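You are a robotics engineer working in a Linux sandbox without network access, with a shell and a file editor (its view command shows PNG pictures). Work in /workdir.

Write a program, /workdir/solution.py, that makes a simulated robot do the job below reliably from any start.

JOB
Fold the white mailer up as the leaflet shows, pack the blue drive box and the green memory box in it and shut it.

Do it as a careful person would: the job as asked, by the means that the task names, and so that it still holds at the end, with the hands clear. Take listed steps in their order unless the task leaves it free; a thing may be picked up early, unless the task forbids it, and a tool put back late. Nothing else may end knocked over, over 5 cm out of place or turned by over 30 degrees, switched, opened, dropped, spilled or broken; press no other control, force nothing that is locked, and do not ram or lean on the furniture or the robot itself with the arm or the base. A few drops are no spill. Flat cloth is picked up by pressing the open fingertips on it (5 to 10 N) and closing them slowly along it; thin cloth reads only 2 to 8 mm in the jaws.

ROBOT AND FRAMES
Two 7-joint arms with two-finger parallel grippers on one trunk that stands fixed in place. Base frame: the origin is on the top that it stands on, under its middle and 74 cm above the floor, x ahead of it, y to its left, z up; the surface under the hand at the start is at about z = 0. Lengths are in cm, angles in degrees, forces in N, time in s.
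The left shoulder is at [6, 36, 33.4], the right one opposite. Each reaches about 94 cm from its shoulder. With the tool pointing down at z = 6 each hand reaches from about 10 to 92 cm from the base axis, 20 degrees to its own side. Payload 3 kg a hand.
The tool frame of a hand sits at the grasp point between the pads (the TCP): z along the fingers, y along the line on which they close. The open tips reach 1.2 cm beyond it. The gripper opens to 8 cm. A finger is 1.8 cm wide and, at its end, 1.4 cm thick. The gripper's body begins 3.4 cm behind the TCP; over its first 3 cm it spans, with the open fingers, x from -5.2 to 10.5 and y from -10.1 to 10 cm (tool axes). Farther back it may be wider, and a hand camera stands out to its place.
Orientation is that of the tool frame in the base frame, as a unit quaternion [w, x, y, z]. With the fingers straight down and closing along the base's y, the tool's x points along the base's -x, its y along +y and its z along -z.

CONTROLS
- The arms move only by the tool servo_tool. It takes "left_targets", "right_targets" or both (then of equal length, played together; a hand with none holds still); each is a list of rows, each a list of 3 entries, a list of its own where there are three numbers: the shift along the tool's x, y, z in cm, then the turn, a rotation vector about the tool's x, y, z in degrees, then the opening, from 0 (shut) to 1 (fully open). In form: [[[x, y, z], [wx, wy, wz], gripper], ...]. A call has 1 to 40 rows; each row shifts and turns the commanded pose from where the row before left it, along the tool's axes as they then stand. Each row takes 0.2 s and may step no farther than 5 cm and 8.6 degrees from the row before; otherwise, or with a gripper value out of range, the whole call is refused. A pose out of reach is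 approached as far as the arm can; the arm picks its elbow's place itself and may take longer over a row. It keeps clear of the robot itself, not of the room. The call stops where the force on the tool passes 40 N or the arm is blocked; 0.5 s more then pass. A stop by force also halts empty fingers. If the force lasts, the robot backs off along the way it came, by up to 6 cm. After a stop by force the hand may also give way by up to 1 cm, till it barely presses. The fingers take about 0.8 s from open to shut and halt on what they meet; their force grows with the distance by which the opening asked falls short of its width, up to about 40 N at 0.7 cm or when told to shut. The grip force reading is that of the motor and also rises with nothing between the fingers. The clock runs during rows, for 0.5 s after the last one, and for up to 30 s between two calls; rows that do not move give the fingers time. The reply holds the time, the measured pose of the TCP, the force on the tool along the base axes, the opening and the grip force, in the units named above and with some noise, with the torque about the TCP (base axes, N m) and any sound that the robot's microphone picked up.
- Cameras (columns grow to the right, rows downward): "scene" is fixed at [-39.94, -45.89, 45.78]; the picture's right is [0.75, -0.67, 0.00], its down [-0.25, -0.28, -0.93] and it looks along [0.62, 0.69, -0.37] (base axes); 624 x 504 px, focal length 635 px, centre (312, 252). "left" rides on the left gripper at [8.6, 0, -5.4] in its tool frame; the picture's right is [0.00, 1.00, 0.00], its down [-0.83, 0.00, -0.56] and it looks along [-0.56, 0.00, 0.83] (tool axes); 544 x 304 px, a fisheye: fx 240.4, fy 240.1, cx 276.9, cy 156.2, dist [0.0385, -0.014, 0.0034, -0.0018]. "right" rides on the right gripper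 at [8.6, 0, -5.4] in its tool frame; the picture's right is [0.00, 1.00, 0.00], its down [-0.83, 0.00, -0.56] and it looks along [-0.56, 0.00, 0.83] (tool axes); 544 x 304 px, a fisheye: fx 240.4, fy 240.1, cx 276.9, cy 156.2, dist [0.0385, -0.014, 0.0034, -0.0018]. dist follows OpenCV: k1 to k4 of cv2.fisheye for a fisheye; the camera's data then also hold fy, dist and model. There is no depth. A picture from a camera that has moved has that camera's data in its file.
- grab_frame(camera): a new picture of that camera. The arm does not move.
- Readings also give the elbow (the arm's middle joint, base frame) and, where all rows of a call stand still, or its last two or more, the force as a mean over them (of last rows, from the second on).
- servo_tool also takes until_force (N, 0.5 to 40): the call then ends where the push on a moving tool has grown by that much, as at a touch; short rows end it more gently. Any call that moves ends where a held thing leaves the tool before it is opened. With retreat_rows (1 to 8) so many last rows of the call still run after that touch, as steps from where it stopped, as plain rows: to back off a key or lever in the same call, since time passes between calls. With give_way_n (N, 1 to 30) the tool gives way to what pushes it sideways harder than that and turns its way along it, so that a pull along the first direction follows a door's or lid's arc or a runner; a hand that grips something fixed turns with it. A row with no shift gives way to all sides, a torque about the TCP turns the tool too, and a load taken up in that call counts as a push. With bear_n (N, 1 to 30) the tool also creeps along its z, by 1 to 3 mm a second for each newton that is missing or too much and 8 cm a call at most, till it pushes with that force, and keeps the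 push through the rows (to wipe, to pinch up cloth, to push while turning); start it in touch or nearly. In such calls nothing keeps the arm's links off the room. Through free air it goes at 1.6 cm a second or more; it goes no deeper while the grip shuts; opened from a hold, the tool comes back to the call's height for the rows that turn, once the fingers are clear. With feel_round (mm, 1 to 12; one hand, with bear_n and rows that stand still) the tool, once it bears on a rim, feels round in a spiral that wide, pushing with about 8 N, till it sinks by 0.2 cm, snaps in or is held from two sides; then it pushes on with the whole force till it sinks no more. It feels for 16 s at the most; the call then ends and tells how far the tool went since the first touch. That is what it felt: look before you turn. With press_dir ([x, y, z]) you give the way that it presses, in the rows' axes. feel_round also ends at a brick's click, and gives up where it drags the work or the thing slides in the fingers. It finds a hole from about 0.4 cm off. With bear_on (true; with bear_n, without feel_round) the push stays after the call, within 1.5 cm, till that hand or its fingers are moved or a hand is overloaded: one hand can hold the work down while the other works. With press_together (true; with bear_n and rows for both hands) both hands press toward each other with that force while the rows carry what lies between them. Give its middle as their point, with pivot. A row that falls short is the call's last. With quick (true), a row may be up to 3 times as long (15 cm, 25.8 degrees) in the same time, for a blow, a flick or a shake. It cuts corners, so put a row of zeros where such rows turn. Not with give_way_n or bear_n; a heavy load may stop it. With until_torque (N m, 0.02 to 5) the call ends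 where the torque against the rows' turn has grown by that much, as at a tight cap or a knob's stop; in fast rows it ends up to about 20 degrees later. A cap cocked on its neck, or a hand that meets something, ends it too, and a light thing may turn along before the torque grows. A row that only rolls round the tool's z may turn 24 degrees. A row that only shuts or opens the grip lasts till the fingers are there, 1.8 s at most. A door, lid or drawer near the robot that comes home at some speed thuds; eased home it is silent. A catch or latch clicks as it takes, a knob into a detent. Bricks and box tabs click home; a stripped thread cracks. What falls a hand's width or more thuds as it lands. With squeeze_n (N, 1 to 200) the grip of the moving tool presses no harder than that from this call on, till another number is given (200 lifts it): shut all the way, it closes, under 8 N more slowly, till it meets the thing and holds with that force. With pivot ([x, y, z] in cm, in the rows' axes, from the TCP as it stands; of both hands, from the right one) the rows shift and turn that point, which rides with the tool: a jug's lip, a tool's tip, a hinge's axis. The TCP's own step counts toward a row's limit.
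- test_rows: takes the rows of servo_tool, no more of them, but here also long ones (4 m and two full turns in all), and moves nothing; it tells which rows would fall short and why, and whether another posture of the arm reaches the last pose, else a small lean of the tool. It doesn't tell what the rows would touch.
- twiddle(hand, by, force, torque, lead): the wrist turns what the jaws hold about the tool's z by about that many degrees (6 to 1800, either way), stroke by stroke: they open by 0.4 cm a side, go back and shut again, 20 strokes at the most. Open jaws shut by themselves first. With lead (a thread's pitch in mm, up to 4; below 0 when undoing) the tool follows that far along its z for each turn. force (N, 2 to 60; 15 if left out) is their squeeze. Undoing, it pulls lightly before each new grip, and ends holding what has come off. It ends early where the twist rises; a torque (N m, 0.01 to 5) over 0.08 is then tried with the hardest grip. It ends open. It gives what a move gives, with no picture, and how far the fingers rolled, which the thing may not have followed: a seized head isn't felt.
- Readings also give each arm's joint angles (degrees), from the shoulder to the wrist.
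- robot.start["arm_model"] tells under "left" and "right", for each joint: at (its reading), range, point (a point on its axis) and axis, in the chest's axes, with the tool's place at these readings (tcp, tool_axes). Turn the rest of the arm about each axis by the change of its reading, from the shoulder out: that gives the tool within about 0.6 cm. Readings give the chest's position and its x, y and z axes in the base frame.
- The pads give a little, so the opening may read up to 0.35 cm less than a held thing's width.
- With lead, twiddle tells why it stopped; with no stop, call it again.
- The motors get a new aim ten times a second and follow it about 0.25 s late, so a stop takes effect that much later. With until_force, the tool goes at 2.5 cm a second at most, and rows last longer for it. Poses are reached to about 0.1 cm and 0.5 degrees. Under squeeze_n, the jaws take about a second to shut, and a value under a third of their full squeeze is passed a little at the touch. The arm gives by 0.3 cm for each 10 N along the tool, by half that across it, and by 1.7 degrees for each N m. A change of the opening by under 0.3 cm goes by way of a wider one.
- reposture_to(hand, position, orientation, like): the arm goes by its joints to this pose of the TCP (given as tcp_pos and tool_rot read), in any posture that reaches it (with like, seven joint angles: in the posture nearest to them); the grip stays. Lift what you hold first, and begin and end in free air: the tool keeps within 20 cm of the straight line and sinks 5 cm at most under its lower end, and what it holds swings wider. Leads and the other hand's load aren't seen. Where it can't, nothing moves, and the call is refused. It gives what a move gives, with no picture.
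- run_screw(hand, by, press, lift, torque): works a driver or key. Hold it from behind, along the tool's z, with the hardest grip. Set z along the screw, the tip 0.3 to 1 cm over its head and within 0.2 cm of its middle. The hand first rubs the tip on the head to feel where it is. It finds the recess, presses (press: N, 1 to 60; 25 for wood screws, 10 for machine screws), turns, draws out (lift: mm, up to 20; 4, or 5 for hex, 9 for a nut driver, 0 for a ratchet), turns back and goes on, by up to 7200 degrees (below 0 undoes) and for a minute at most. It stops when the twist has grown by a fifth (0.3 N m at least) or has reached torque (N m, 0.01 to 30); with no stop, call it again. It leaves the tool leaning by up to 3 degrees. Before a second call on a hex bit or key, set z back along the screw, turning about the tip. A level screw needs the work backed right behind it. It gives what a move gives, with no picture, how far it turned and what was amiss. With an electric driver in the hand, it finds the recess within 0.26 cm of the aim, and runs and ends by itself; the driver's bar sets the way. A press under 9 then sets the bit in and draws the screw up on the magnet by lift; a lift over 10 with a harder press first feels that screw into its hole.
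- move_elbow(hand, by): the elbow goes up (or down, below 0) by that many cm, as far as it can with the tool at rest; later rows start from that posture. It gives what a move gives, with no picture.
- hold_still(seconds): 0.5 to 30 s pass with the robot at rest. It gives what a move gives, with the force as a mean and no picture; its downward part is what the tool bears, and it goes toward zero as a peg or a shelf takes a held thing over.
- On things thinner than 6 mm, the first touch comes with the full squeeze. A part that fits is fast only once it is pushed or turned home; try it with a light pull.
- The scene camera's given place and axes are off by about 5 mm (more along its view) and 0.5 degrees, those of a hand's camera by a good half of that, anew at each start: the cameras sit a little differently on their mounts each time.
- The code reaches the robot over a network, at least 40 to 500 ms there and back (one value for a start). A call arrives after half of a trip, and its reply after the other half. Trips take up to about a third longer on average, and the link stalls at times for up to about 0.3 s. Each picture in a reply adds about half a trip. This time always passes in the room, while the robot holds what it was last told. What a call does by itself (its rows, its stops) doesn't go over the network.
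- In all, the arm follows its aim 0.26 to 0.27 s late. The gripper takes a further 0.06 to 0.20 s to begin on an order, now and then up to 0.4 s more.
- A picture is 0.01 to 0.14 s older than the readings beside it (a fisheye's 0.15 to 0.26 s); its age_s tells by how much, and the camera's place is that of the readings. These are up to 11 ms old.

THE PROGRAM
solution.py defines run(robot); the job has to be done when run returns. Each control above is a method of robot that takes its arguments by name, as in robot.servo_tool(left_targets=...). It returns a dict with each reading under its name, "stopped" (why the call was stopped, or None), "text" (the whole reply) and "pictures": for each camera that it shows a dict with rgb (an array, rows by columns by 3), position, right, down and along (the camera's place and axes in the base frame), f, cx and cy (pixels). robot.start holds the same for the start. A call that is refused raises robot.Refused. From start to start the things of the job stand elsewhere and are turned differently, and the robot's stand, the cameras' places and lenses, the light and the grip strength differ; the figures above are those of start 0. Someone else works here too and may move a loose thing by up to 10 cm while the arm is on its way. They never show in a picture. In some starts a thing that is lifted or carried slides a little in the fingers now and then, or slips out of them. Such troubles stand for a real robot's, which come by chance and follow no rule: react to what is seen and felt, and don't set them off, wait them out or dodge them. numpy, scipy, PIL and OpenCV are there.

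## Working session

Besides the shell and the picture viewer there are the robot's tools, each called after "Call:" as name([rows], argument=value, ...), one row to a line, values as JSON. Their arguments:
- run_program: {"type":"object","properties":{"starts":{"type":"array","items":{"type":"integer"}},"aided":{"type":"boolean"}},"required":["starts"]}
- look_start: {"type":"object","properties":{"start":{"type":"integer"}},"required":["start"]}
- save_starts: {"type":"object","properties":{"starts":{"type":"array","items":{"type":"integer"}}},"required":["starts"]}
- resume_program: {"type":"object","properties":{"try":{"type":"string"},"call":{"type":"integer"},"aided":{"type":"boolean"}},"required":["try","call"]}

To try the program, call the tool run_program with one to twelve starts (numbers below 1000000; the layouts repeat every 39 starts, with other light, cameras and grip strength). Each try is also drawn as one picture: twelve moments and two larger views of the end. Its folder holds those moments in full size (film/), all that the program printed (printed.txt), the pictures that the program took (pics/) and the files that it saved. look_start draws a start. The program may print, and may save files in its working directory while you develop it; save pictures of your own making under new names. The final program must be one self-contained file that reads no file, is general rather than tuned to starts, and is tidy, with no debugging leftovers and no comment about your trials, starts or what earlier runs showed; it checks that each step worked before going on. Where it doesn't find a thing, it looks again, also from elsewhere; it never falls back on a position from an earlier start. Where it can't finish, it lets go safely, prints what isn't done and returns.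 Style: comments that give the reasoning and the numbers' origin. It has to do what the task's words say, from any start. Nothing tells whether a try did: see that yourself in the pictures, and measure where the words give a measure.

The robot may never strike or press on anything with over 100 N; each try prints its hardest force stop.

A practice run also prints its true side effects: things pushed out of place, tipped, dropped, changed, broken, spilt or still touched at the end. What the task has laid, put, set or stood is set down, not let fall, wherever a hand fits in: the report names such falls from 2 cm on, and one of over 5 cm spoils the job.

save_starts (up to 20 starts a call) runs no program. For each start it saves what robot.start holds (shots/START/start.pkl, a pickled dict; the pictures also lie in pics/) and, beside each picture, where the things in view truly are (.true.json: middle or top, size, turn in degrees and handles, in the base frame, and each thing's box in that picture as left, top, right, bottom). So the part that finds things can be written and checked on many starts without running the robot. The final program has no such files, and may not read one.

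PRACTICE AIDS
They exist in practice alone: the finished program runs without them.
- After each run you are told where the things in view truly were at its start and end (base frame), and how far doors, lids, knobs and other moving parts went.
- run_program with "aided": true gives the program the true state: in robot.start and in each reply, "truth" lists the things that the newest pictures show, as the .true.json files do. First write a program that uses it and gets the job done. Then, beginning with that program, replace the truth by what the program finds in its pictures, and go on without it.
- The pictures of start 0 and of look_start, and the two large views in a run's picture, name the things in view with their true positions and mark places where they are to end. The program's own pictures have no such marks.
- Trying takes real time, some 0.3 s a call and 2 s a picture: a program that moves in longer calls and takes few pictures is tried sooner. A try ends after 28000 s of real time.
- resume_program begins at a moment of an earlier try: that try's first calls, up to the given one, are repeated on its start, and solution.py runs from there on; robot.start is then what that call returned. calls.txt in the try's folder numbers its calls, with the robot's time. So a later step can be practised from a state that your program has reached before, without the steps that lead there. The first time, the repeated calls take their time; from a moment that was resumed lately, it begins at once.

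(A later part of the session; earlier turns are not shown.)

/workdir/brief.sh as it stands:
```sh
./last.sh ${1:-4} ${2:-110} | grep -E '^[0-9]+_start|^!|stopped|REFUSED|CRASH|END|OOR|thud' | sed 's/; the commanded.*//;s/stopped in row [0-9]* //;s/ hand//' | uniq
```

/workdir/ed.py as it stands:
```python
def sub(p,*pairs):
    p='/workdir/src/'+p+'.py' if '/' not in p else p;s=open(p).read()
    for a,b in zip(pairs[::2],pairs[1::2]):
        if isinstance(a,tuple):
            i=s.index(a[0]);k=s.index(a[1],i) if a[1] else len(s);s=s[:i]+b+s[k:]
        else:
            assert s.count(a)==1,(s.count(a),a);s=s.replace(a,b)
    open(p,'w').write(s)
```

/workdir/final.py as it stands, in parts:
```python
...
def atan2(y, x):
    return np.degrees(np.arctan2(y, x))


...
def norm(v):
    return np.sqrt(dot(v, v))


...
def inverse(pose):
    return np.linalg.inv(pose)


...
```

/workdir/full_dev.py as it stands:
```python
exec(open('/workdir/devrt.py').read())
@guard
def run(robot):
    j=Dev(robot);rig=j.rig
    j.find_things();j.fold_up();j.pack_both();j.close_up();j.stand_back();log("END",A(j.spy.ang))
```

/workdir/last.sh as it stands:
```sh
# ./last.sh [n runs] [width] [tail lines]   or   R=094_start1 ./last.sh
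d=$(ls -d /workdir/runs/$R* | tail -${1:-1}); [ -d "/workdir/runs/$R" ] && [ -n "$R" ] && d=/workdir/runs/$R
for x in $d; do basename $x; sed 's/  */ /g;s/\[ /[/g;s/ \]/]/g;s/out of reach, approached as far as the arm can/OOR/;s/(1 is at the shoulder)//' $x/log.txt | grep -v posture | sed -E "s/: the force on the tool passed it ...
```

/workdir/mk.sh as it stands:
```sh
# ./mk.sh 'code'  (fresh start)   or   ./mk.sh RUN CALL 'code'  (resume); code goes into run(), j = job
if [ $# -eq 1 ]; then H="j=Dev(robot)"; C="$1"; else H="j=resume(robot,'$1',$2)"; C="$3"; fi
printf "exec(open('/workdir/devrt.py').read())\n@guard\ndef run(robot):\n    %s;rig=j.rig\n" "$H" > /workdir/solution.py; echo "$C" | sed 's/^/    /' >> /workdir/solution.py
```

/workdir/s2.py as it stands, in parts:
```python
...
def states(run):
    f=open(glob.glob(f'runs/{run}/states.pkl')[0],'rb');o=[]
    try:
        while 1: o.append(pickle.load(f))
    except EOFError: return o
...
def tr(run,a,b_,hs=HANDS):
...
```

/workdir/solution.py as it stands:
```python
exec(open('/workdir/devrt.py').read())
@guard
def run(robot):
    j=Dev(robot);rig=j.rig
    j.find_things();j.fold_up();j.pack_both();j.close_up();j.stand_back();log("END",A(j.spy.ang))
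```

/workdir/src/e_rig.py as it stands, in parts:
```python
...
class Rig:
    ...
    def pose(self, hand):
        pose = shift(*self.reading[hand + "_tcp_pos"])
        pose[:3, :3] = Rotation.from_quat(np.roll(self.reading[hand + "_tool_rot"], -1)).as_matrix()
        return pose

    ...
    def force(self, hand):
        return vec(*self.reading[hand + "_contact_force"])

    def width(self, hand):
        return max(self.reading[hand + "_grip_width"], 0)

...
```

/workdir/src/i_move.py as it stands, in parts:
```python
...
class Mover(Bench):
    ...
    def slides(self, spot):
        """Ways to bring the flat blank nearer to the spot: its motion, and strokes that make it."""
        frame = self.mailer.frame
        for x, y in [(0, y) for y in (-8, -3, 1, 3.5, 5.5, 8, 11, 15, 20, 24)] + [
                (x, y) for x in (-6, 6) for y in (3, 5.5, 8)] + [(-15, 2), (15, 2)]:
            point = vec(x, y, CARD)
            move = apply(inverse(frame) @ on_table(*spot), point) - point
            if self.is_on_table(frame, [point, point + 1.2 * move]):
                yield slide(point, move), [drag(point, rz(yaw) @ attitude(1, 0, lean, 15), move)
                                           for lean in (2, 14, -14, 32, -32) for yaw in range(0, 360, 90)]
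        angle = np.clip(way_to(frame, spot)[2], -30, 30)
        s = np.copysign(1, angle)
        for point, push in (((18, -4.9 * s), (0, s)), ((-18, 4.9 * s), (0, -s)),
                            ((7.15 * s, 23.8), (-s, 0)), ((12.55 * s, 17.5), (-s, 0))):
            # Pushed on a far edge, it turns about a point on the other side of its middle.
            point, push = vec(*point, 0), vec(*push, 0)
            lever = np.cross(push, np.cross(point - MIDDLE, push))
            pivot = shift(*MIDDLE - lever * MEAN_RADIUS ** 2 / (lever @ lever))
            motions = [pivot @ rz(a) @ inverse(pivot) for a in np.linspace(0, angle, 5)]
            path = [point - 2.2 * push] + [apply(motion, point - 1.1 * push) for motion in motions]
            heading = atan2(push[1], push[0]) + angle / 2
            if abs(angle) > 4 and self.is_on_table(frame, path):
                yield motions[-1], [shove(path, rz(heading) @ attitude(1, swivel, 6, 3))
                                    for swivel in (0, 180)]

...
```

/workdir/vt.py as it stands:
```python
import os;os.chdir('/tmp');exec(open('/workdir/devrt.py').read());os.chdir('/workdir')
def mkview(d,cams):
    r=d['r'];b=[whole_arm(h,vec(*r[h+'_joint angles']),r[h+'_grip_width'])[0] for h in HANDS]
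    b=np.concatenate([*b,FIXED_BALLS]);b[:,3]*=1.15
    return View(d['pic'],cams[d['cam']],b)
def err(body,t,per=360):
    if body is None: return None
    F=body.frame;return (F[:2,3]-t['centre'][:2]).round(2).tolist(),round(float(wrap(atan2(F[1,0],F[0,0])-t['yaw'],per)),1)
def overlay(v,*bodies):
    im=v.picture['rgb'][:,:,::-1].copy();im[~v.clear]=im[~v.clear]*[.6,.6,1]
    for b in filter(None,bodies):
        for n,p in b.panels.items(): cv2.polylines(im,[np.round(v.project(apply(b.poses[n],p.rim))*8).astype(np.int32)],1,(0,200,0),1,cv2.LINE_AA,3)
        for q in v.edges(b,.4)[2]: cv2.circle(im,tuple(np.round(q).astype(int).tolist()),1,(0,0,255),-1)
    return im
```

Call:
run_program(starts=[12,13,14,15,16,17,18,19], aided=true)

```text
start 12: the program ran to its end; ended at 964 s after 338 calls; force stops 0; side effects: none; picture: runs/100_start12/film.png
truly, at the start (base frame, cm): white mailer middle [20.7, -6.6, 0.2], turned 72.0 degrees; blue drive box middle [27.0, -35.5, 0.8], turned -1.0 degrees; white mailer inside top [20.4, -6.5, 0.3], turned 72.0 degrees; green memory box middle [10.0, 19.1, 0.8], turned 103.0 degrees; white mailer right front ear middle [31.9, 1.1, 0.2], turned to -0.0 degrees (shut 90.0, open 0.0); white mailer left front ear middle [25.1, -19.5, 0.2], turned to -0.0 degrees (shut 90.0, open 0.0)
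truly, at the end (base frame, cm): white mailer middle [28.0, -9.7, 0.2], turned 61.0 degrees; blue drive box middle [27.5, -9.2, 2.7], turned 39.0 degrees; white mailer inside top [27.6, -9.5, 0.3], turned 61.0 degrees; green memory box middle [27.5, -9.5, 1.1], turned -30.0 degrees; white mailer left wall top middle [23.8, -17.1, 6.1], turned to 85.2 degrees (shut 90.0, open 0.0); white mailer left outer wall middle [23.6, -17.4, 3.1], turned to 89.5 degrees (shut 90.0, open 0.0); white mailer left lid wing middle [24.3, -16.2, 3.9], turned to 94.3 degrees (shut 90.0, open 0.0); white mailer left inner wall middle [24.0, -16.8, 3.2], turned to 94.1 degrees (shut 90.0, open 0.0)
truly, parts that move: white mailer right front ear turns from 90 (shut) to 0 (open) degrees: -0 at the start, -0 to 143.1 on the way, 89.4 at the end; white mailer left front ear turns from 90 (shut) to 0 (open) degrees: -0 at the start, -0 to 145.3 on the way, 89.4 at the end; white mailer left inner wall turns from 90 (shut) to 0 (open) degrees: 0 at the start, 0 to 103.1 on the way, 94.1 at the end; white mailer right inner wall turns from 90 (shut) to 0 (open) degrees: 0 at the start, 0 to 109.1 on the way, 91 at the end; white mailer right wall top turns from 90 (shut) to 0 (open) degrees: 0 at the start, 0 to 95.5 on the way, 88.3 at the end; white mailer right back ear turns from 90 (shut) to 0 (open) degrees: 0 at the start, -0.1 to 142.1 on the way, 89.5 at the end; white mailer right outer wall turns from 90 (shut) to 0 (open) degrees: -0 at the start, -0 to 90.5 on the way, 89.5 at the end; white mailer right lid wing turns from 90 (shut) to 0 (open) degrees: 0 at the start, 0 to 158.7 on the way, 91.6 at the end

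start 13: the program ran to its end; ended at 996 s after 358 calls; force stops 9, the hardest at 40 N; side effects: none; picture: runs/100_start13/film.png
truly, at the start (base frame, cm): white mailer middle [18.6, 12.8, 0.2], turned 102.0 degrees; blue drive box middle [16.1, -20.2, 0.8], turned 18.0 degrees; white mailer inside top [18.3, 12.7, 0.3], turned 102.0 degrees; green memory box middle [20.3, 54.6, 0.8], turned -77.0 degrees; white mailer left front ear middle [28.9, 3.8, 0.2], turned to -0.0 degrees (shut 90.0, open 0.0); white mailer front wall middle [26.8, 14.5, 0.2], turned to 0.0 degrees (shut 90.0, open 0.0); white mailer left wall top middle [21.7, -2.0, 0.2], turned to 0.0 degrees (shut 90.0, open 0.0); white mailer left outer wall middle [21.0, 1.3, 0.2], turned to -0.0 degrees (shut 90.0, open 0.0); white mailer left inner wall middle [22.4, -5.1, 0.2], turned to 0.0 degrees (shut 90.0, open 0.0)
truly, at the end (base frame, cm): white mailer middle [28.0, -9.7, 0.2], turned 60.0 degrees; blue drive box middle [27.4, -9.3, 2.7], turned 39.0 degrees; white mailer inside top [27.6, -9.5, 0.3], turned 60.0 degrees; green memory box middle [27.6, -9.6, 1.1], turned -30.0 degrees; white mailer left wall top middle [23.7, -17.1, 6.1], turned to 85.2 degrees (shut 90.0, open 0.0); white mailer left lid wing middle [24.1, -16.4, 3.8], turned to 88.9 degrees (shut 90.0, open 0.0); white mailer left outer wall middle [23.6, -17.4, 3.1], turned to 89.5 degrees (shut 90.0, open 0.0); white mailer left inner wall middle [23.9, -16.8, 3.2], turned to 94.1 degrees (shut 90.0, open 0.0)
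truly, parts that move: white mailer left front ear turns from 90 (shut) to 0 (open) degrees: -0 at the start, -0 to 142.8 on the way, 89.4 at the end; white mailer front wall turns from 90 (shut) to 0 (open) degrees: 0 at the start, -0.2 to 87.9 on the way, 84 at the end; white mailer left wall top turns from 90 (shut) to 0 (open) degrees: 0 at the start, -0.8 to 88.8 on the way, 85.2 at the end; white mailer left outer wall turns from 90 (shut) to 0 (open) degrees: -0 at the start, -0.1 to 90.5 on the way, 89.5 at the end; white mailer left inner wall turns from 90 (shut) to 0 (open) degrees: 0 at the start, 0 to 107.9 on the way, 94.1 at the end; white mailer right front ear turns from 90 (shut) to 0 (open) degrees: -0 at the start, -0 to 143.3 on the way, 89.4 at the end; white mailer right inner wall turns from 90 (shut) to 0 (open) degrees: 0 at the start, 0 to 101.8 on the way, 89.9 at the end; white mailer right wall top turns from 90 (shut) to 0 (open) degrees: 0 at the start, 0 to 95 on the way, 89.4 at the end

start 14: the program ran to its end; ended at 949 s after 322 calls; force stops 0; side effects: none; picture: runs/100_start14/film.png
truly, at the start (base frame, cm): white mailer middle [30.0, -16.3, 0.2], turned 73.0 degrees; blue drive box middle [25.2, -45.6, 0.8], turned 20.0 degrees; white mailer inside top [29.6, -16.1, 0.3], turned 73.0 degrees; green memory box middle [18.8, 12.4, 0.8], turned 157.0 degrees; white mailer right front ear middle [41.1, -8.4, 0.2], turned to -0.0 degrees (shut 90.0, open 0.0); white mailer left inner wall middle [24.5, -33.7, 0.2], turned to 0.0 degrees (shut 90.0, open 0.0); white mailer left front ear middle [34.5, -29.1, 0.2], turned to -0.0 degrees (shut 90.0, open 0.0); white mailer left wall top middle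 [25.4, -30.6, 0.2], turned to 0.0 degrees (shut 90.0, open 0.0); white mailer left outer wall middle [26.4, -27.5, 0.2], turned to -0.0 degrees (shut 90.0, open 0.0); white mailer right inner wall middle [35.5, 1.2, 0.2], turned to 0.0 degrees (shut 90.0, open 0.0); white mailer right wall top middle [34.5, -1.9, 0.2], turned to 0.0 degrees (shut 90.0, open 0.0); white mailer front wall middle [37.9, -18.8, 0.2], turned to 0.0 degrees (shut 90.0, open 0.0); white mailer right outer wall middle [33.5, -5.0, 0.2], turned to -0.0 degrees (shut 90.0, open 0.0); white mailer left back ear middle [18.9, -24.1, 0.2], turned to 0.0 degrees (shut 90.0, open 0.0); white mailer right back ear middle [25.4, -3.4, 0.2], turned to 0.0 degrees (shut 90.0, open 0.0); white mailer left lid wing middle [11.2, -20.7, 0.2], turned to 0.0 degrees (shut 90.0, open 0.0)
truly, at the end (base frame, cm): white mailer middle [28.1, -9.9, 0.2], turned 60.0 degrees; blue drive box middle [27.1, -9.9, 2.7], turned 79.0 degrees; white mailer inside top [27.7, -9.7, 0.3], turned 60.0 degrees; green memory box middle [27.6, -9.7, 1.1], turned -30.0 degrees; white mailer left wall top middle [23.8, -17.3, 6.1], turned to 86.1 degrees (shut 90.0, open 0.0); white mailer left lid wing middle [24.3, -16.5, 4.0], turned to 93.4 degrees (shut 90.0, open 0.0); white mailer left outer wall middle [23.6, -17.6, 3.1], turned to 89.5 degrees (shut 90.0, open 0.0); white mailer left inner wall middle [24.0, -17.0, 3.2], turned to 93.1 degrees (shut 90.0, open 0.0)
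truly, parts that move: white mailer right front ear turns from 90 (shut) to 0 (open) degrees: -0 at the start, -0 to 142.4 on the way, 89.4 at the end; white mailer left inner wall turns from 90 (shut) to 0 (open) degrees: 0 at the start, 0 to 106.5 on the way, 93.1 at the end; white mailer left front ear turns from 90 (shut) to 0 (open) degrees: -0 at the start, -0 to 144.7 on the way, 89.4 at the end; white mailer left wall top turns from 90 (shut) to 0 (open) degrees: 0 at the start, -0.5 to 88 on the way, 86.1 at the end; white mailer left outer wall turns from 90 (shut) to 0 (open) degrees: -0 at the start, -0 to 89.9 on the way, 89.5 at the end; white mailer right inner wall turns from 90 (shut) to 0 (open) degrees: 0 at the start, 0 to 101.5 on the way, 90.4 at the end; white mailer right wall top turns from 90 (shut) to 0 (open) degrees: 0 at the start, 0 to 95.3 on the way, 88.9 at the end; white mailer front wall turns from 90 (shut) to 0 (open) degrees: 0 at the start, 0 to 88.2 on the way, 83.9 at the end

start 15: the program ran to its end; ended at 896 s after 331 calls; force stops 0; side effects: none; picture: runs/100_start15/film.png
truly, at the start (base frame, cm): white mailer middle [21.4, -5.7, 0.2], turned 71.0 degrees; blue drive box middle [27.0, -27.7, 0.8], turned 28.0 degrees; white mailer inside top [21.0, -5.6, 0.3], turned 71.0 degrees; green memory box middle [20.3, 21.6, 0.8], turned -174.0 degrees; white mailer right front ear middle [32.7, 1.9, 0.2], turned to -0.0 degrees (shut 90.0, open 0.0); white mailer left front ear middle [25.6, -18.7, 0.2], turned to -0.0 degrees (shut 90.0, open 0.0); white mailer right inner wall middle [27.3, 11.6, 0.2], turned to 0.0 degrees (shut 90.0, open 0.0); white mailer front wall middle [29.3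, -8.4, 0.2], turned to 0.0 degrees (shut 90.0, open 0.0); white mailer right wall top middle [26.3, 8.5, 0.2], turned to 0.0 degrees (shut 90.0, open 0.0)
truly, at the end (base frame, cm): white mailer middle [28.0, -10.1, 0.2], turned 60.0 degrees; blue drive box middle [27.2, -9.9, 2.7], turned -100.0 degrees; white mailer inside top [27.7, -9.9, 0.3], turned 60.0 degrees; green memory box middle [27.4, -9.8, 1.1], turned -30.0 degrees; white mailer left wall top middle [23.7, -17.5, 6.1], turned to 85.6 degrees (shut 90.0, open 0.0); white mailer left front ear middle [26.6, -19.1, 3.2], turned to 89.4 degrees (shut 90.0, open 0.0); white mailer left outer wall middle [23.6, -17.7, 3.1], turned to 89.5 degrees (shut 90.0, open 0.0); white mailer left lid wing middle [23.8, -16.6, 3.9], turned to 88.9 degrees (shut 90.0, open 0.0); white mailer left inner wall middle [23.9, -17.1, 3.2], turned to 93.7 degrees (shut 90.0, open 0.0)
truly, parts that move: white mailer right front ear turns from 90 (shut) to 0 (open) degrees: -0 at the start, -0 to 143.9 on the way, 89.4 at the end; white mailer left front ear turns from 90 (shut) to 0 (open) degrees: -0 at the start, -0 to 143.3 on the way, 89.4 at the end; white mailer right inner wall turns from 90 (shut) to 0 (open) degrees: 0 at the start, -0.2 to 103.6 on the way, 89.6 at the end; white mailer front wall turns from 90 (shut) to 0 (open) degrees: 0 at the start, -0.1 to 85.4 on the way, 84 at the end; white mailer right wall top turns from 90 (shut) to 0 (open) degrees: 0 at the start, 0 to 93 on the way, 89.7 at the end; white mailer left inner wall turns from 90 (shut) to 0 (open) degrees: 0 at the start, 0 to 110.6 on the way, 93.7 at the end; white mailer right back ear turns from 90 (shut) to 0 (open) degrees: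 0 at the start, -0.1 to 143.5 on the way, 89.4 at the end; white mailer right outer wall turns from 90 (shut) to 0 (open) degrees: -0 at the start, -0 to 90.5 on the way, 89.5 at the end

start 16: the program ran to its end; ended at 937 s after 340 calls; force stops 3, the hardest at 40 N; side effects: blue drive box was let fall 2 cm into its place; picture: runs/100_start16/film.png
truly, at the start (base frame, cm): white mailer middle [24.2, 13.2, 0.2], turned 97.0 degrees; blue drive box middle [2.8, -14.7, 0.8], turned 14.0 degrees; white mailer inside top [23.8, 13.1, 0.3], turned 97.0 degrees; green memory box middle [25.7, 47.5, 0.8], turned 68.0 degrees; white mailer left front ear middle [33.6, 3.3, 0.2], turned to -0.0 degrees (shut 90.0, open 0.0); white mailer front wall middle [32.5, 14.1, 0.2], turned to 0.0 degrees (shut 90.0, open 0.0); white mailer left outer wall middle [25.6, 1.4, 0.2], turned to -0.0 degrees (shut 90.0, open 0.0); white mailer left wall top middle [26.0, -1.8, 0.2], turned to 0.0 degrees (shut 90.0, open 0.0); white mailer left inner wall middle [26.4, -5.0, 0.2], turned to 0.0 degrees (shut 90.0, open 0.0); white mailer right front ear middle [31.1, 24.9, 0.2], turned to -0.0 degrees (shut 90.0, open 0.0)
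truly, at the end (base frame, cm): white mailer middle [27.9, -10.1, 0.2], turned 60.0 degrees; blue drive box middle [27.3, -9.7, 2.7], turned 40.0 degrees; white mailer inside top [27.6, -9.9, 0.3], turned 60.0 degrees; green memory box middle [27.5, -9.8, 1.1], turned -30.0 degrees; white mailer left wall top middle [23.7, -17.5, 6.1], turned to 84.6 degrees (shut 90.0, open 0.0); white mailer left front ear middle [26.6, -19.2, 3.2], turned to 89.4 degrees (shut 90.0, open 0.0); white mailer left outer wall middle [23.5, -17.8, 3.1], turned to 89.5 degrees (shut 90.0, open 0.0); white mailer left lid wing middle [24.1, -16.8, 3.8], turned to 91.1 degrees (shut 90.0, open 0.0); white mailer left inner wall middle [23.9, -17.2, 3.2], turned to 94.6 degrees (shut 90.0, open 0.0)
truly, parts that move: white mailer left front ear turns from 90 (shut) to 0 (open) degrees: -0 at the start, -0 to 142.3 on the way, 89.4 at the end; white mailer front wall turns from 90 (shut) to 0 (open) degrees: 0 at the start, -0.1 to 88.2 on the way, 83.9 at the end; white mailer left outer wall turns from 90 (shut) to 0 (open) degrees: -0 at the start, -0.1 to 90.4 on the way, 89.5 at the end; white mailer left wall top turns from 90 (shut) to 0 (open) degrees: 0 at the start, -0.8 to 90.6 on the way, 84.6 at the end; white mailer left inner wall turns from 90 (shut) to 0 (open) degrees: 0 at the start, 0 to 109.1 on the way, 94.6 at the end; white mailer right front ear turns from 90 (shut) to 0 (open) degrees: -0 at the start, -0 to 142.7 on the way, 89.4 at the end; white mailer right inner wall turns from 90 (shut) to 0 (open) degrees: 0 at the start, 0 to 101.3 on the way, 90 at the end; white mailer right wall top turns from 90 (shut) to 0 (open) degrees: 0 at the start, 0 to 95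 on the way, 89.3 at the end

start 17: the program ran to its end; ended at 853 s after 307 calls; force stops 0; side effects: none; picture: runs/100_start17/film.png
truly, at the start (base frame, cm): white mailer middle [21.9, -21.2, 0.2], turned 51.0 degrees; blue drive box middle [22.5, -57.5, 0.8], turned -62.0 degrees; white mailer inside top [21.6, -21.0, 0.3], turned 51.0 degrees; green memory box middle [9.3, 19.6, 0.8], turned 156.0 degrees; white mailer right inner wall middle [33.4, -6.9, 0.2], turned to 0.0 degrees (shut 90.0, open 0.0); white mailer right wall top middle [31.4, -9.4, 0.2], turned to 0.0 degrees (shut 90.0, open 0.0); white mailer right front ear middle [35.1, -17.9, 0.2], turned to -0.0 degrees (shut 90.0, open 0.0); white mailer right outer wall middle [29.3, -12.0, 0.2], turned to -0.0 degrees (shut 90.0, open 0.0); white mailer right back ear middle [22.3, -7.6, 0.2], turned to 0.0 degrees (shut 90.0, open 0.0)
truly, at the end (base frame, cm): white mailer middle [27.9, -9.9, 0.2], turned 60.0 degrees; blue drive box middle [27.4, -9.5, 2.7], turned -140.0 degrees; white mailer inside top [27.6, -9.7, 0.3], turned 60.0 degrees; green memory box middle [27.9, -10.0, 1.1], turned -30.0 degrees; white mailer left wall top middle [23.7, -17.3, 6.1], turned to 84.9 degrees (shut 90.0, open 0.0); white mailer left front ear middle [26.6, -18.9, 3.2], turned to 89.4 degrees (shut 90.0, open 0.0); white mailer left lid wing middle [24.1, -16.6, 3.9], turned to 88.9 degrees (shut 90.0, open 0.0); white mailer left outer wall middle [23.5, -17.6, 3.1], turned to 89.5 degrees (shut 90.0, open 0.0); white mailer left inner wall middle [23.9, -17.0, 3.2], turned to 94.4 degrees (shut 90.0, open 0.0)
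truly, parts that move: white mailer right inner wall turns from 90 (shut) to 0 (open) degrees: 0 at the start, 0 to 100.6 on the way, 90.4 at the end; white mailer right wall top turns from 90 (shut) to 0 (open) degrees: 0 at the start, 0 to 94.7 on the way, 88.9 at the end; white mailer right front ear turns from 90 (shut) to 0 (open) degrees: -0 at the start, -0 to 144 on the way, 89.4 at the end; white mailer right outer wall turns from 90 (shut) to 0 (open) degrees: -0 at the start, -0 to 90.4 on the way, 89.5 at the end; white mailer right back ear turns from 90 (shut) to 0 (open) degrees: 0 at the start, 0 to 142.8 on the way, 89.5 at the end; white mailer left front ear turns from 90 (shut) to 0 (open) degrees: -0 at the start, -0 to 143.9 on the way, 89.4 at the end; white mailer front wall turns from 90 (shut) to 0 (open) degrees: 0 at the start, -0.2 to 88.8 on the way, 83.9 at the end; white mailer left outer wall turns from 90 (shut) to 0 (open) degrees: -0 at the start, -0 to 90.4 on the way, 89.5 at the end

start 18: the program ran to its end; ended at 1032 s after 369 calls; force stops 0; side effects: none; picture: runs/100_start18/film.png
truly, at the start (base frame, cm): white mailer middle [12.8, -19.1, 0.2], turned -69.0 degrees; blue drive box middle [31.0, 14.7, 0.8], turned 85.0 degrees; white mailer inside top [13.1, -18.9, 0.3], turned -69.0 degrees; green memory box middle [14.3, -59.2, 0.8], turned -149.0 degrees; mailer leaflet middle [52.4, -18.2, 13.3], turned -92.0 degrees; white mailer tuck flap middle [35.6, -10.5, 0.2], turned to -0.0 degrees (shut 90.0, open 0.0)
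truly, at the end (base frame, cm): white mailer left wall top middle [26.3, -18.4, 6.1], turned to 89.1 degrees (shut 90.0, open 0.0); white mailer left outer wall middle [26.4, -18.7, 3.1], turned to 89.5 degrees (shut 90.0, open 0.0); white mailer left lid wing middle [26.2, -17.6, 4.0], turned to 89.7 degrees (shut 90.0, open 0.0); white mailer left inner wall middle [26.2, -18.0, 3.2], turned to 90.2 degrees (shut 90.0, open 0.0); mailer leaflet middle [52.4, -18.2, 13.3], turned -92.0 degrees
truly, parts that move: white mailer tuck flap turns from 90 (shut) to 0 (open) degrees: -0 at the start, -0 to 99.9 on the way, 90.9 at the end; white mailer right inner wall turns from 90 (shut) to 0 (open) degrees: 0 at the start, 0 to 102.2 on the way, 90.4 at the end; white mailer right wall top turns from 90 (shut) to 0 (open) degrees: 0 at the start, -0.2 to 92.4 on the way, 88.9 at the end; white mailer right back ear turns from 90 (shut) to 0 (open) degrees: 0 at the start, 0 to 141.5 on the way, 89.5 at the end; white mailer right outer wall turns from 90 (shut) to 0 (open) degrees: -0 at the start, -0 to 90.4 on the way, 89.5 at the end; white mailer right lid wing turns from 90 (shut) to 0 (open) degrees: 0 at the start, 0 to 161.2 on the way, 92.9 at the end; white mailer left lid wing turns from 90 (shut) to 0 (open) degrees: 0 at the start, -0.8 to 156.8 on the way, 89.7 at the end; white mailer left back ear turns from 90 (shut) to 0 (open) degrees: 0 at the start, 0 to 145.2 on the way, 89.5 at the end

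start 19: the program ran to its end; ended at 1001 s after 345 calls; force stops 0; side effects: none; picture: runs/100_start19/film.png
truly, at the start (base frame, cm): white mailer middle [12.7, -8.5, 0.2], turned -89.0 degrees; blue drive box middle [36.0, 21.8, 0.8], turned 101.0 degrees; white mailer inside top [13.1, -8.5, 0.3], turned -89.0 degrees; green memory box middle [34.1, -28.1, 0.8], turned -175.0 degrees; mailer leaflet middle [55.8, 12.7, 13.3], turned -85.0 degrees; mug middle [63.0, -45.0, 4.8], turned -50.0 degrees; white mailer tuck flap middle [37.0, -8.0, 0.2], turned to -0.0 degrees (shut 90.0, open 0.0); insulating tape middle [66.0, -31.0, 1.0], turned -90.0 degrees; white mailer left lid wing middle [29.1, 1.7, 0.2], turned to 0.0 degrees (shut 90.0, open 0.0); white mailer right lid wing middle [29.5, -18.0, 0.2], turned to 0.0 degrees (shut 90.0, open 0.0); white mailer lid middle [29.2, -8.1, 0.2], turned to -0.0 degrees (shut 90.0, open 0.0); white mailer right back ear middle [21.1, -19.2, 0.2], turned to 0.0 degrees (shut 90.0, open 0.0); white mailer right inner wall middle [13.1, -26.8, 0.2], turned to 0.0 degrees (shut 90.0, open 0.0); white mailer right wall top middle [13.0, -23.6, 0.2], turned to 0.0 degrees (shut 90.0, open 0.0); white mailer left back ear middle [20.7, 2.6, 0.2], turned to 0.0 degrees (shut 90.0, open 0.0); white mailer right outer wall middle [12.9, -20.3, 0.2], turned to -0.0 degrees (shut 90.0, open 0.0)
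truly, at the end (base frame, cm): white mailer left wall top middle [26.2, -18.4, 6.1], turned to 88.6 degrees (shut 90.0, open 0.0); white mailer left outer wall middle [26.3, -18.7, 3.1], turned to 89.5 degrees (shut 90.0, open 0.0); white mailer left lid wing middle [26.0, -17.6, 3.8], turned to 90.0 degrees (shut 90.0, open 0.0); white mailer left inner wall middle [26.1, -18.0, 3.2], turned to 90.7 degrees (shut 90.0, open 0.0)
truly, parts that move: white mailer tuck flap turns from 90 (shut) to 0 (open) degrees: -0 at the start, -0 to 102.2 on the way, 89.8 at the end; white mailer left lid wing turns from 90 (shut) to 0 (open) degrees: 0 at the start, -0.4 to 156.4 on the way, 90 at the end; white mailer right lid wing turns from 90 (shut) to 0 (open) degrees: 0 at the start, 0 to 158.9 on the way, 90.1 at the end; white mailer lid turns from 90 (shut) to 0 (open) degrees: -0 at the start, -2.1 to 89.3 on the way, 89.3 at the end; white mailer right back ear turns from 90 (shut) to 0 (open) degrees: 0 at the start, 0 to 145.2 on the way, 89.5 at the end; white mailer right inner wall turns from 90 (shut) to 0 (open) degrees: 0 at the start, 0 to 101.8 on the way, 90.8 at the end; white mailer right wall top turns from 90 (shut) to 0 (open) degrees: 0 at the start, 0 to 95.2 on the way, 88.5 at the end; white mailer left back ear turns from 90 (shut) to 0 (open) degrees: 0 at the start, 0 to 142.1 on the way, 89.5 at the end
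```

```bash
cd /workdir && ./brief.sh 8; sed -n 195,290p src/g_strokes.py
```

```text
100_start12
! 237 packing the blue box: the right met nothing where it should
END li94 ri91 rt88 ro90 rw92 B91 L89 F84 T90 lw94 lo90 lt85
100_start13
 44>> (left) at 40 N
 46>> (left) at 40 N
 48>> (left) at 40 N
! 48 moving the mailer: (left) at 40 N
 56>> (left) at 40 N
 58>> (left) at 40 N
 60>> (left) at 40 N
! 60 moving the mailer: (left) at 40 N
 68>> (left) at 40 N
 70>> (left) at 40 N
 72>> (left) at 40 N
! 72 moving the mailer: (left) at 40 N
END F84 lt85 lo90 li94 ri90 rt89 ro90 B91 L90 lw89 T90 rw91
100_start14
! 23 setting the green box aside: the box is not in the jaws
END li93 lt86 lo90 ri90 rt89 F84 ro90 lw93 B91 rw94 L88 T91
100_start15
! 22 setting the green box aside: the box is not in the jaws
END ri90 F84 rt90 li94 ro90 rw91 B87 L93 T86 lw89 lo90 lt86
100_start16
 47>> (left) at 40 N
 49>> (left) at 40 N
 59>> (right) at 40 N
END F84 lo90 lt85 li95 ri90 rt89 ro90 B91 L90 rw94 lw91 T89
100_start17
END ri90 rt89 ro90 F84 lo90 lt85 li94 rw90 T90 L88 B91 lw89
100_start18
END T91 ri90 rt89 ro90 rw93 lw90 li90 lt89 lo90 L88 B91 F84
100_start19
END T90 lw90 rw90 L89 ri91 rt88 ro90 li91 lt89 lo90 B91 F84
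    lock += [at(7.16, 1.4, 0, 0, 0.15, 22, squeeze=10)]
    stroke += lock + [way._replace(spare=True) for way in lock] * 2
    stroke += [at(6.56, 1.4, 1.2, 0)] * 3 + [at(6.56, 1.3, 1.2, 0, 0.15, 24)]
    return stroke + [at(5.66, z, 3, 0, 1.5) for z in (2.3, 2.3, 2.3, 8.5)]


def hold_side(side):
    """Hold the mailer down by the top of a locked side; a level hand is out of the lid's way."""
    return bear_down(vec(8.28 * side, 0, 6.2), attitude(side, 180, 82), 7.2, 19)


def fold_wing(side, lean):
    """Bend a wing of the upright lid to 150, so that it stays square.  One finger of the open hand
    pushes it: it begins low and far out and rubs toward the crease, else the lid would bend
    instead.  Half way the hand swivels, so that its body passes in front of the tuck flap."""
    def at(x, y, swivel=0, pitch=15, z=10.5, stride=0.6):
        pose = shift(side * x, y, z) @ attitude(side, swivel - 90, lean, pitch)
        return Way(pose @ shift(0, np.sign(side * pose[0, 1]) * (4 + FINGER[1] / 2), -TIP), 8, stride)

    stroke = [at(15.2, 8.6, 0, -4, 11.8), at(12.7, 8.7, 0, -4, stride=1), at(12.7, 7.2, 0, -4),
              at(12.3, 5.3, 15, -2), at(11.7, 4.1, 38, 4), at(10.9, 3.5, 45, 9), at(9.5, 3, 45),
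              at(8.4, 2.9, 32), at(7.4, 3, 14), at(6.2, 3.3), at(5, 4.35)]
    stroke += stroke[-1:] * DWELL
    return stroke + [at(6.1, 3.1), at(7.8, 2), at(10, 2), at(12, 0.7, z=13.8, stride=2)]


def fold_tuck(side, lean, lid):
    """Pinch the tuck flap from above and turn it about its crease; `lid` is the lid's pose."""
    def at(angle, off, opening, stride=1):
        crease = lid @ shift(2 * side, 21.75, CARD / 2) @ rx(angle - 90)
        return carried(tips((0, 0, off), (0, 0, 0), attitude(side, 0, lean), opening), crease, stride)

    stroke = gripping([at(0, 8, 5), at(0, 2.4, 5), at(0, 2.4, 0), at(0, 2.4, 0)])
    stroke += [at(angle, 2.4, 0) for angle in range(10, 51, 10)]
    stroke += stroke[-1:] * DWELL + [at(angle, 2.4, 0) for angle in (38, 26)]
    return stroke + [at(26, 2.4, 5)] * 3 + [at(26, 8, 5)]


def square_tuck(side, lean, tuck):
    """Bend the tuck flap to 100 by the palm on its edge; `tuck` is its pose."""
    def palm(y, z, stride):
        pose = shift(2 * side, y + 1, z + 0.27 + 1.7 * sin(lean)) @ attitude(side, 0, lean, 15)
        return Way(pose @ shift(0, 0, PALM), 8, stride)

    _, y, z = apply(tuck, (0, 26.95, CARD / 2))
    stroke = [palm(y, z + 7, 2), palm(y, z + 0.5, 1), palm(y, z - 0.5, 0.2), palm(1.4, 15.9, 0.3)]
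    return stroke + stroke[-1:] * DWELL + [palm(1.6, 19, 0.4)]


def shut_lid(side, lean):
    """One finger bears on the lid and the other draws the tuck flap in, like thumb and forefinger.
    The flap keeps some of its spring, so that its rub on the front wall holds the lid down."""
    def at(slope, along, opening, stride=0.5):
        """The back finger's edge on the lid, this far from its crease."""
        point = 2 * side, 5.8 - along * cos(slope), 6.15 + along * sin(slope)
        way = tips(point, (0, 0, -1), attitude(side, 0, lean, 1), opening)
        return carried(way, shift(0, -opening / 2, -0.13), stride)

    stroke = [at(100, 14, 8, 1)] + [at(slope, 9, 8, 1) for slope in range(100, 39, -10)] + [at(32, 9.2, 8)]
    stroke += [at(32, 9.2, 6.1)] * 2 + [at(33, 4.8, 6.1, 0.4), at(28, 4.5, 6.1, 0.2), at(18, 4.5, 6.1, 0.2)]
    stroke += [at(12, 7, 6.1, 0.4), at(3, 8.5, 6.1, 0.4), at(-0.5, 8.5, 6.1, 0.2)]
    return stroke + stroke[-1:] * DWELL + [at(10, 8.5, 6.1, 0.2), at(45, 12, 6.1, 1)]


def pick(along, rotation):
    """Take a box across its width; in the box's own frame."""
    return [tips((along, 0, z), (0, 0, -1), rotation, opening, stride) for z, opening, stride in (
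        (8, 8, 2.5), (2.5, 8, 2.5), (0.5, 8, 0.5), (0.5, 0, 1), (0.5, 0, 1), (4, 0, 1))]


def put(grip, width, height, away=(0, 0, 1)):
    """Set down a box held by this grip, coming from `away`; in the frame where it is to lie."""
    def at(distance, opening, stride):
        return Way(shift(*vec(*away) * distance) @ grip, opening, stride)

    return [at(height, 0, 1), at(1.2, 0, 1), at(0.1, 0, 0.3),
            *[at(0.1, width + 0.7, 1)] * 4, at(8, width + 0.7, 1.5)]


def pack(colour):
    """Ways to put a box into the mailer.  The hand's body is twice as wide as the mailer is deep,
    so only the short green box can be laid on the bottom, from front to back.  The blue one
    goes across it, with the hand pitched to pass between the lid and the front wall."""
    if colour == "green":
        grips = [tips((0, 0.3, z), (0, 0, 0), attitude(1, -90, 0, pitch), 0)
                 for pitch, z in ((8, 1.95), (16, 2.3))]
    else:
        grips = [tips((0, 0.5, 4.15), (0, 0, 0), attitude(side, swivel, 0, 26), 0)
                 for swivel in (-24, 156) for side in (1, -1)]
    return [put(grip.pose, BOX_SIZE[colour][1], 8, (0, -0.2, 1)) for grip in grips]
```

```bash
cd /workdir && R=100_start13 ./last.sh 1 170 | head -24; R=100_start16 ./last.sh 1 170 | head -14; cat > t2.py <<'E'
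from s2 import *
tr('100_start13',40,50);print();tr('100_start16',43,60)
E
python3 t2.py; grep -n "BOX_SIZE =" src/*.py
```

```text
100_start13
18 found [19. 13. 102.] [16. -20. -162.] [20. 54. 103.]
18 <transfer blue L1.1 tilt0 [16. -20. -162.] [19. 71. 0.]
29 <transfer green L1.5 tilt15 [20. 54. 103.] [29. 57. 0.]
 44>> stopped in row 5 (left hand) at 40 N
 46>> stopped in row 5 (left hand) at 40 N
 48>> stopped in row 11 (left hand) at 40 N
! 48 moving the mailer: stopped in row 11 (left hand) at 40 N
52 t138 L1.6 L1.4 L2.9 see [22. 6.6 103.2] | 
 56>> stopped in row 3 (left hand) at 40 N
 58>> stopped in row 7 (left hand) at 40 N
 60>> stopped in row 8 (left hand) at 40 N
! 60 moving the mailer: stopped in row 8 (left hand) at 40 N
64 t158 L2.9 see [24. 2.1 103.5] | 
 68>> stopped in row 4 (left hand) at 40 N
 70>> stopped in row 4 (left hand) at 40 N
 72>> stopped in row 6 (left hand) at 40 N
! 72 moving the mailer: stopped in row 6 (left hand) at 40 N
76 t178 L2.9 see [26.2 -1.3 102.2] | 
90 t220 L2.0 see [25.5 -1.4 100.7] rbe84 | 
97 t237 L2.8 see [29.7 -2.9 99.7] | 
112 t281 R2.2 l21:0.31 see [29.7 -3. 99.8] lbe83 | 
120 t300 L2.8 see [25.4 -3.8 90.7] | 
134 t342 R2.3 see [25.4 -4. 90.8] lfe83 | 
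100_start16
18 found [24. 13. 97.] [3. -15. -166.] [26. 47. -113.]
18 <drag blue [3. -15. -166.]
25 <transfer blue L1.3 tilt0 [14. -3. 13.] [29. 64. 180.]
34 <transfer green L2.8 tilt30 [26. 47. -113.] [12. 67. 0.]
 47>> stopped in row 4 (left hand) at 40 N
 49>> stopped in row 5 (left hand) at 40 N
53 t120 L1.3 L2.2 L2.9 L2.9 see [26.4 -1.6 102.5] | 
 59>> stopped in row 10 (right hand) at 40 N
70 t164 L2.0 l15:0.60 see [25.7 -1.9 101.1] rbe85 | 
77 t181 L2.8 see [29.7 -2.8 99.9] | 
92 t225 R2.3 see [29.7 -2.7 100.] lbe83 | 
100 t244 L2.8 see [25.2 -3.9 90.2] | 
114 t284 R2.3 see [25.2 -3.9 90.2] lfe84 | 
40 l[ 17.8 -26.5 8.4] F[0 0 1] w5.2/0 
41 l[-6. 3. 4.7] F[ 0 0 -1] w5.2/0 
42 l[-6.1 3. 0.6] F[1 1 5] w0.0/3 
43 l[-6.1 3. 0.5] F[ 1 1 11] w0.0/3 
44 l[-7.6 2.6 0.6] F[0 1 3] w0.0/0 stopped in row 5 (
45 l[-7.6 2.5 0.6] F[1 1 3] w0.0/0 
46 l[-9. 2.1 0.6] F[1 0 5] w0.0/0 stopped in row 5 (
47 l[-9. 2.1 0.6] F[2 1 5] w0.0/0 
48 l[-13.8 0.7 0.6] F[2 0 5] w0.0/0 stopped in row 11 
49 l[-13.9 0.8 0.8] F[-1 3 7] w1.5/0 
50 l[-13.6 -0.6 7.3] F[ 0 -1 0] w1.5/0 

44 l[ 9.6 -6.8 3.9] F[-1 1 0] w5.3/0 
45 l[-6. 5.5 4.7] F[0 0 1] w5.3/0 
46 l[-6. 5.5 0.6] F[ 2 2 10] w0.0/2 
47 l[-7.2 5.4 0.6] F[1 1 1] w0.0/2 stopped in row 4 (
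48 l[-7.2 5.4 0.7] F[-1 1 2] w0.0/0 
49 l[-8.5 5.1 0.7] F[0 0 2] w0.0/0 stopped in row 5 (
50 l[-8.5 5.1 0.7] F[0 0 1] w0.0/0 
51 l[-25.4 3.8 4.6] F[ 0 -1 0] w0.0/0 
52 l[-19.8 0.1 26.7] F[0 0 0] w0.0/0 
54 l[-0.7 8.6 4.4] F[0 1 0] w0.0/0 
55 l[-0.7 8.6 4.4] F[0 0 0] w0.0/0 r[-21.6 6.4 4.7] F[0 0 1] w8.0/0 
56 l[-0.7 8.6 4.4] F[0 0 0] w0.0/0 r[-21.6 6.4 0.5] F[ 0 -1 12] w0.0/19 
57 l[-0.7 8.6 4.4] F[-1 -1 0] w0.0/0 r[-21.6 6.4 0.4] F[-1 2 24] w0.0/18 
58 l[-0.9 8.6 0.4] F[1 1 9] w0.0/0 r[-21.6 6.4 0.4] F[-1 1 23] w0.0/19 
59 l[-1.4 8.5 0.4] F[ 0 0 -1] w0.0/0 r[-21.7 6.4 0.6] F[0 2 7] w0.0/0 stopped in row 10 
60 l[-1.4 8.5 0.4] F[0 0 1] w0.0/0 r[-21.7 6.3 0.4] F[-4 4 32] w0.0/0 
src/c_card.py:57:BOX_SIZE = {"blue": (10.5, 4.5, 1.6), "green": (8.8, 4.6, 1.6)}
```

```bash
cd /workdir && cat > t2.py <<'E'
from s2 import *
R=Rig.__new__(Rig)
for d in sorted(glob.glob('runs/09[5-9]_*')+glob.glob('runs/1[0-9][0-9]_*')):
    if not os.path.exists(d+'/states.pkl'): continue
    S=states(os.path.basename(d));o=[]
    if not S: continue
    g=max(max(s['left_grip_force'],s['right_grip_force']) for s in S)
    for a,s in zip(S,S[1:]):
        for h in HANDS:
            R.reading=a;P=R.pose(h);F=R.force(h);w=R.width(h);R.reading=s;Q=R.pose(h)
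            mv=(inverse(P)@Q)[:3,3]
            if P[2,3]<2.6 and w<.1 and 7<F[2]<14 and (norm(mv[:2])>1 and s['n']<90) and (s['stopped'] or Q[2,3]>4.5) and R.pose(OTHER[h])[2,3]>20:
                o.append(f"{s['n']}{h[0]} tx{np.degrees(P[2,0]):.0f} ty{np.degrees(P[2,1]):.0f} dir{atan2(mv[1],mv[0]):.0f}{' STOP' if s['stopped'] else ''};")
    print(os.path.basename(d),g,*o)
E
python3 t2.py
```

```text
095_start0 40.8
095_start1 26.8
095_start2 43.7 46r tx-14 ty-15 dir25; 63l tx-13 ty-15 dir-98;
095_start26 31.4 55l tx-13 ty-14 dir-127;
095_start32 0.3
095_start6 30.6 43l tx-2 ty-15 dir100;
096_start2 43.9
098_start11 20.8
098_start32 27.9 84l tx-2 ty-15 dir165;
098_start4 24.5
098_start5 37.9 60l tx-13 ty-15 dir-114;
098_start6 30.6 42l tx-13 ty-15 dir28;
098_start7 33.8 45l tx-13 ty-15 dir81;
098_start8 35.8
098_start9 21.5
099_start11 21.0
099_start4 40.7 46l tx-13 ty-14 dir-91;
099_start8 44.8 49l tx-29 ty-14 dir-150;
099_start9 21.5
100_start12 32.6
100_start13 39.4 44l tx-2 ty-15 dir164 STOP; 68l tx-2 ty-15 dir161 STOP;
100_start14 28.6
100_start15 31.5
100_start16 43.5 47l tx-2 ty-15 dir178 STOP;
100_start17 41.7 33l tx-2 ty-15 dir-28;
100_start18 26.7
100_start19 44.1
```

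```bash
cd /workdir && sed -i 's/for lean in (2, 14, -14, 32, -32)/for lean in (14, -14, 32, -32)/' src/i_move.py && ./mk.sh 100_start13 52 'j.look()
j.ear("back",1,(14,),FLAT_NEAR)'
```

```text
(no output)
```

Call:
resume_program(try="100_start13", call=52, aided=true)

```text
start 13: the program ran to its end; ended at 210 s after 29 calls; force stops 3, the hardest at 40 N; side effects: none; picture: runs/101_start13/film.png
truly, at the start (base frame, cm): white mailer middle [18.6, 12.8, 0.2], turned 102.0 degrees; blue drive box middle [16.1, -20.2, 0.8], turned 18.0 degrees; white mailer inside top [18.3, 12.7, 0.3], turned 102.0 degrees; green memory box middle [20.3, 54.6, 0.8], turned -77.0 degrees; white mailer left front ear middle [28.9, 3.8, 0.2], turned to -0.0 degrees (shut 90.0, open 0.0); white mailer front wall middle [26.8, 14.5, 0.2], turned to 0.0 degrees (shut 90.0, open 0.0); white mailer left wall top middle [21.7, -2.0, 0.2], turned to 0.0 degrees (shut 90.0, open 0.0); white mailer left outer wall middle [21.0, 1.3, 0.2], turned to -0.0 degrees (shut 90.0, open 0.0); white mailer left inner wall middle [22.4, -5.1, 0.2], turned to 0.0 degrees (shut 90.0, open 0.0)
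truly, at the end (base frame, cm): white mailer middle [26.2, -3.4, 0.2], turned 99.0 degrees; blue drive box middle [18.6, 71.0, 0.8], turned -180.0 degrees; white mailer inside top [25.8, -3.5, 0.3], turned 99.0 degrees; green memory box middle [28.7, 57.0, 0.8], turned -180.0 degrees; white mailer left outer wall middle [28.1, -15.0, 0.2], turned to 0.1 degrees (shut 90.0, open 0.0); white mailer back wall middle [17.9, -4.7, 0.2], turned to 0.0 degrees (shut 90.0, open 0.0); white mailer right back ear middle [16.7, 4.0, 2.5], turned to 82.0 degrees (shut 90.0, open 0.0); white mailer front wall middle [34.4, -2.0, 0.2], turned to 0.2 degrees (shut 90.0, open 0.0); white mailer left back ear middle [19.8, -15.4, 0.2], turned to 0.1 degrees (shut 90.0, open 0.0); white mailer left wall top middle [28.6, -18.3, 0.2], turned to 0.0 degrees (shut 90.0, open 0.0); white mailer left front ear middle [36.1, -12.8, 0.2], turned to 0.0 degrees (shut 90.0, open 0.0); white mailer left inner wall middle [29.2, -21.5, 0.2], turned to -0.0 degrees (shut 90.0, open 0.0); white mailer right outer wall middle [24.3, 8.3, 0.2], turned to 0.0 degrees (shut 90.0, open 0.0); white mailer lid middle [9.9, -6.1, 0.2], turned to -0.0 degrees (shut 90.0, open 0.0); white mailer left lid wing middle [11.4, -15.8, 0.2], turned to 0.1 degrees (shut 90.0, open 0.0); white mailer right front ear middle [32.5, 8.7, 0.2], turned to 0.0 degrees (shut 90.0, open 0.0)
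truly, parts that move: white mailer left front ear turns from 90 (shut) to 0 (open) degrees: -0 at the start, -0 to -0 on the way, 0 at the end; white mailer front wall turns from 90 (shut) to 0 (open) degrees: 0 at the start, 0 to 0.2 on the way, 0.2 at the end; white mailer left wall top turns from 90 (shut) to 0 (open) degrees: 0 at the start, 0 to 0 on the way, 0 at the end; white mailer left outer wall turns from 90 (shut) to 0 (open) degrees: -0 at the start, -0 to 0.1 on the way, 0.1 at the end; white mailer left inner wall turns from 90 (shut) to 0 (open) degrees: 0 at the start, 0 to 0 on the way, -0 at the end; white mailer right front ear turns from 90 (shut) to 0 (open) degrees: -0 at the start, -0 to -0 on the way, 0 at the end; white mailer right inner wall turns from 90 (shut) to 0 (open) degrees: 0 at the start, 0 to 0 on the way, 0 at the end; white mailer right wall top turns from 90 (shut) to 0 (open) degrees: 0 at the start, 0 to 0 on the way, -0 at the end
```

```bash
cd /workdir && ./last.sh 1 170
```

```text
101_start13
54 t140 see [22. 6.4 103.2] | 
60 t156 L2.9 see [25.8 -2.5 101.7] | true [-0.3 -0. 0.3] 
66 t169 L2.9 see [27. -3.1 100.5] | 
81 t210 L2.5 see [26.1 -3.3 99.3] rbe84 | 
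```

```bash
cd /workdir && python3 - <<'E'
from ed import sub
sub('g_strokes','Shift the flat blank with the edge of a fingertip','Shift the flat blank with a corner of a fingertip')
E
cp full_dev.py solution.py
```

```text
(no output)
```

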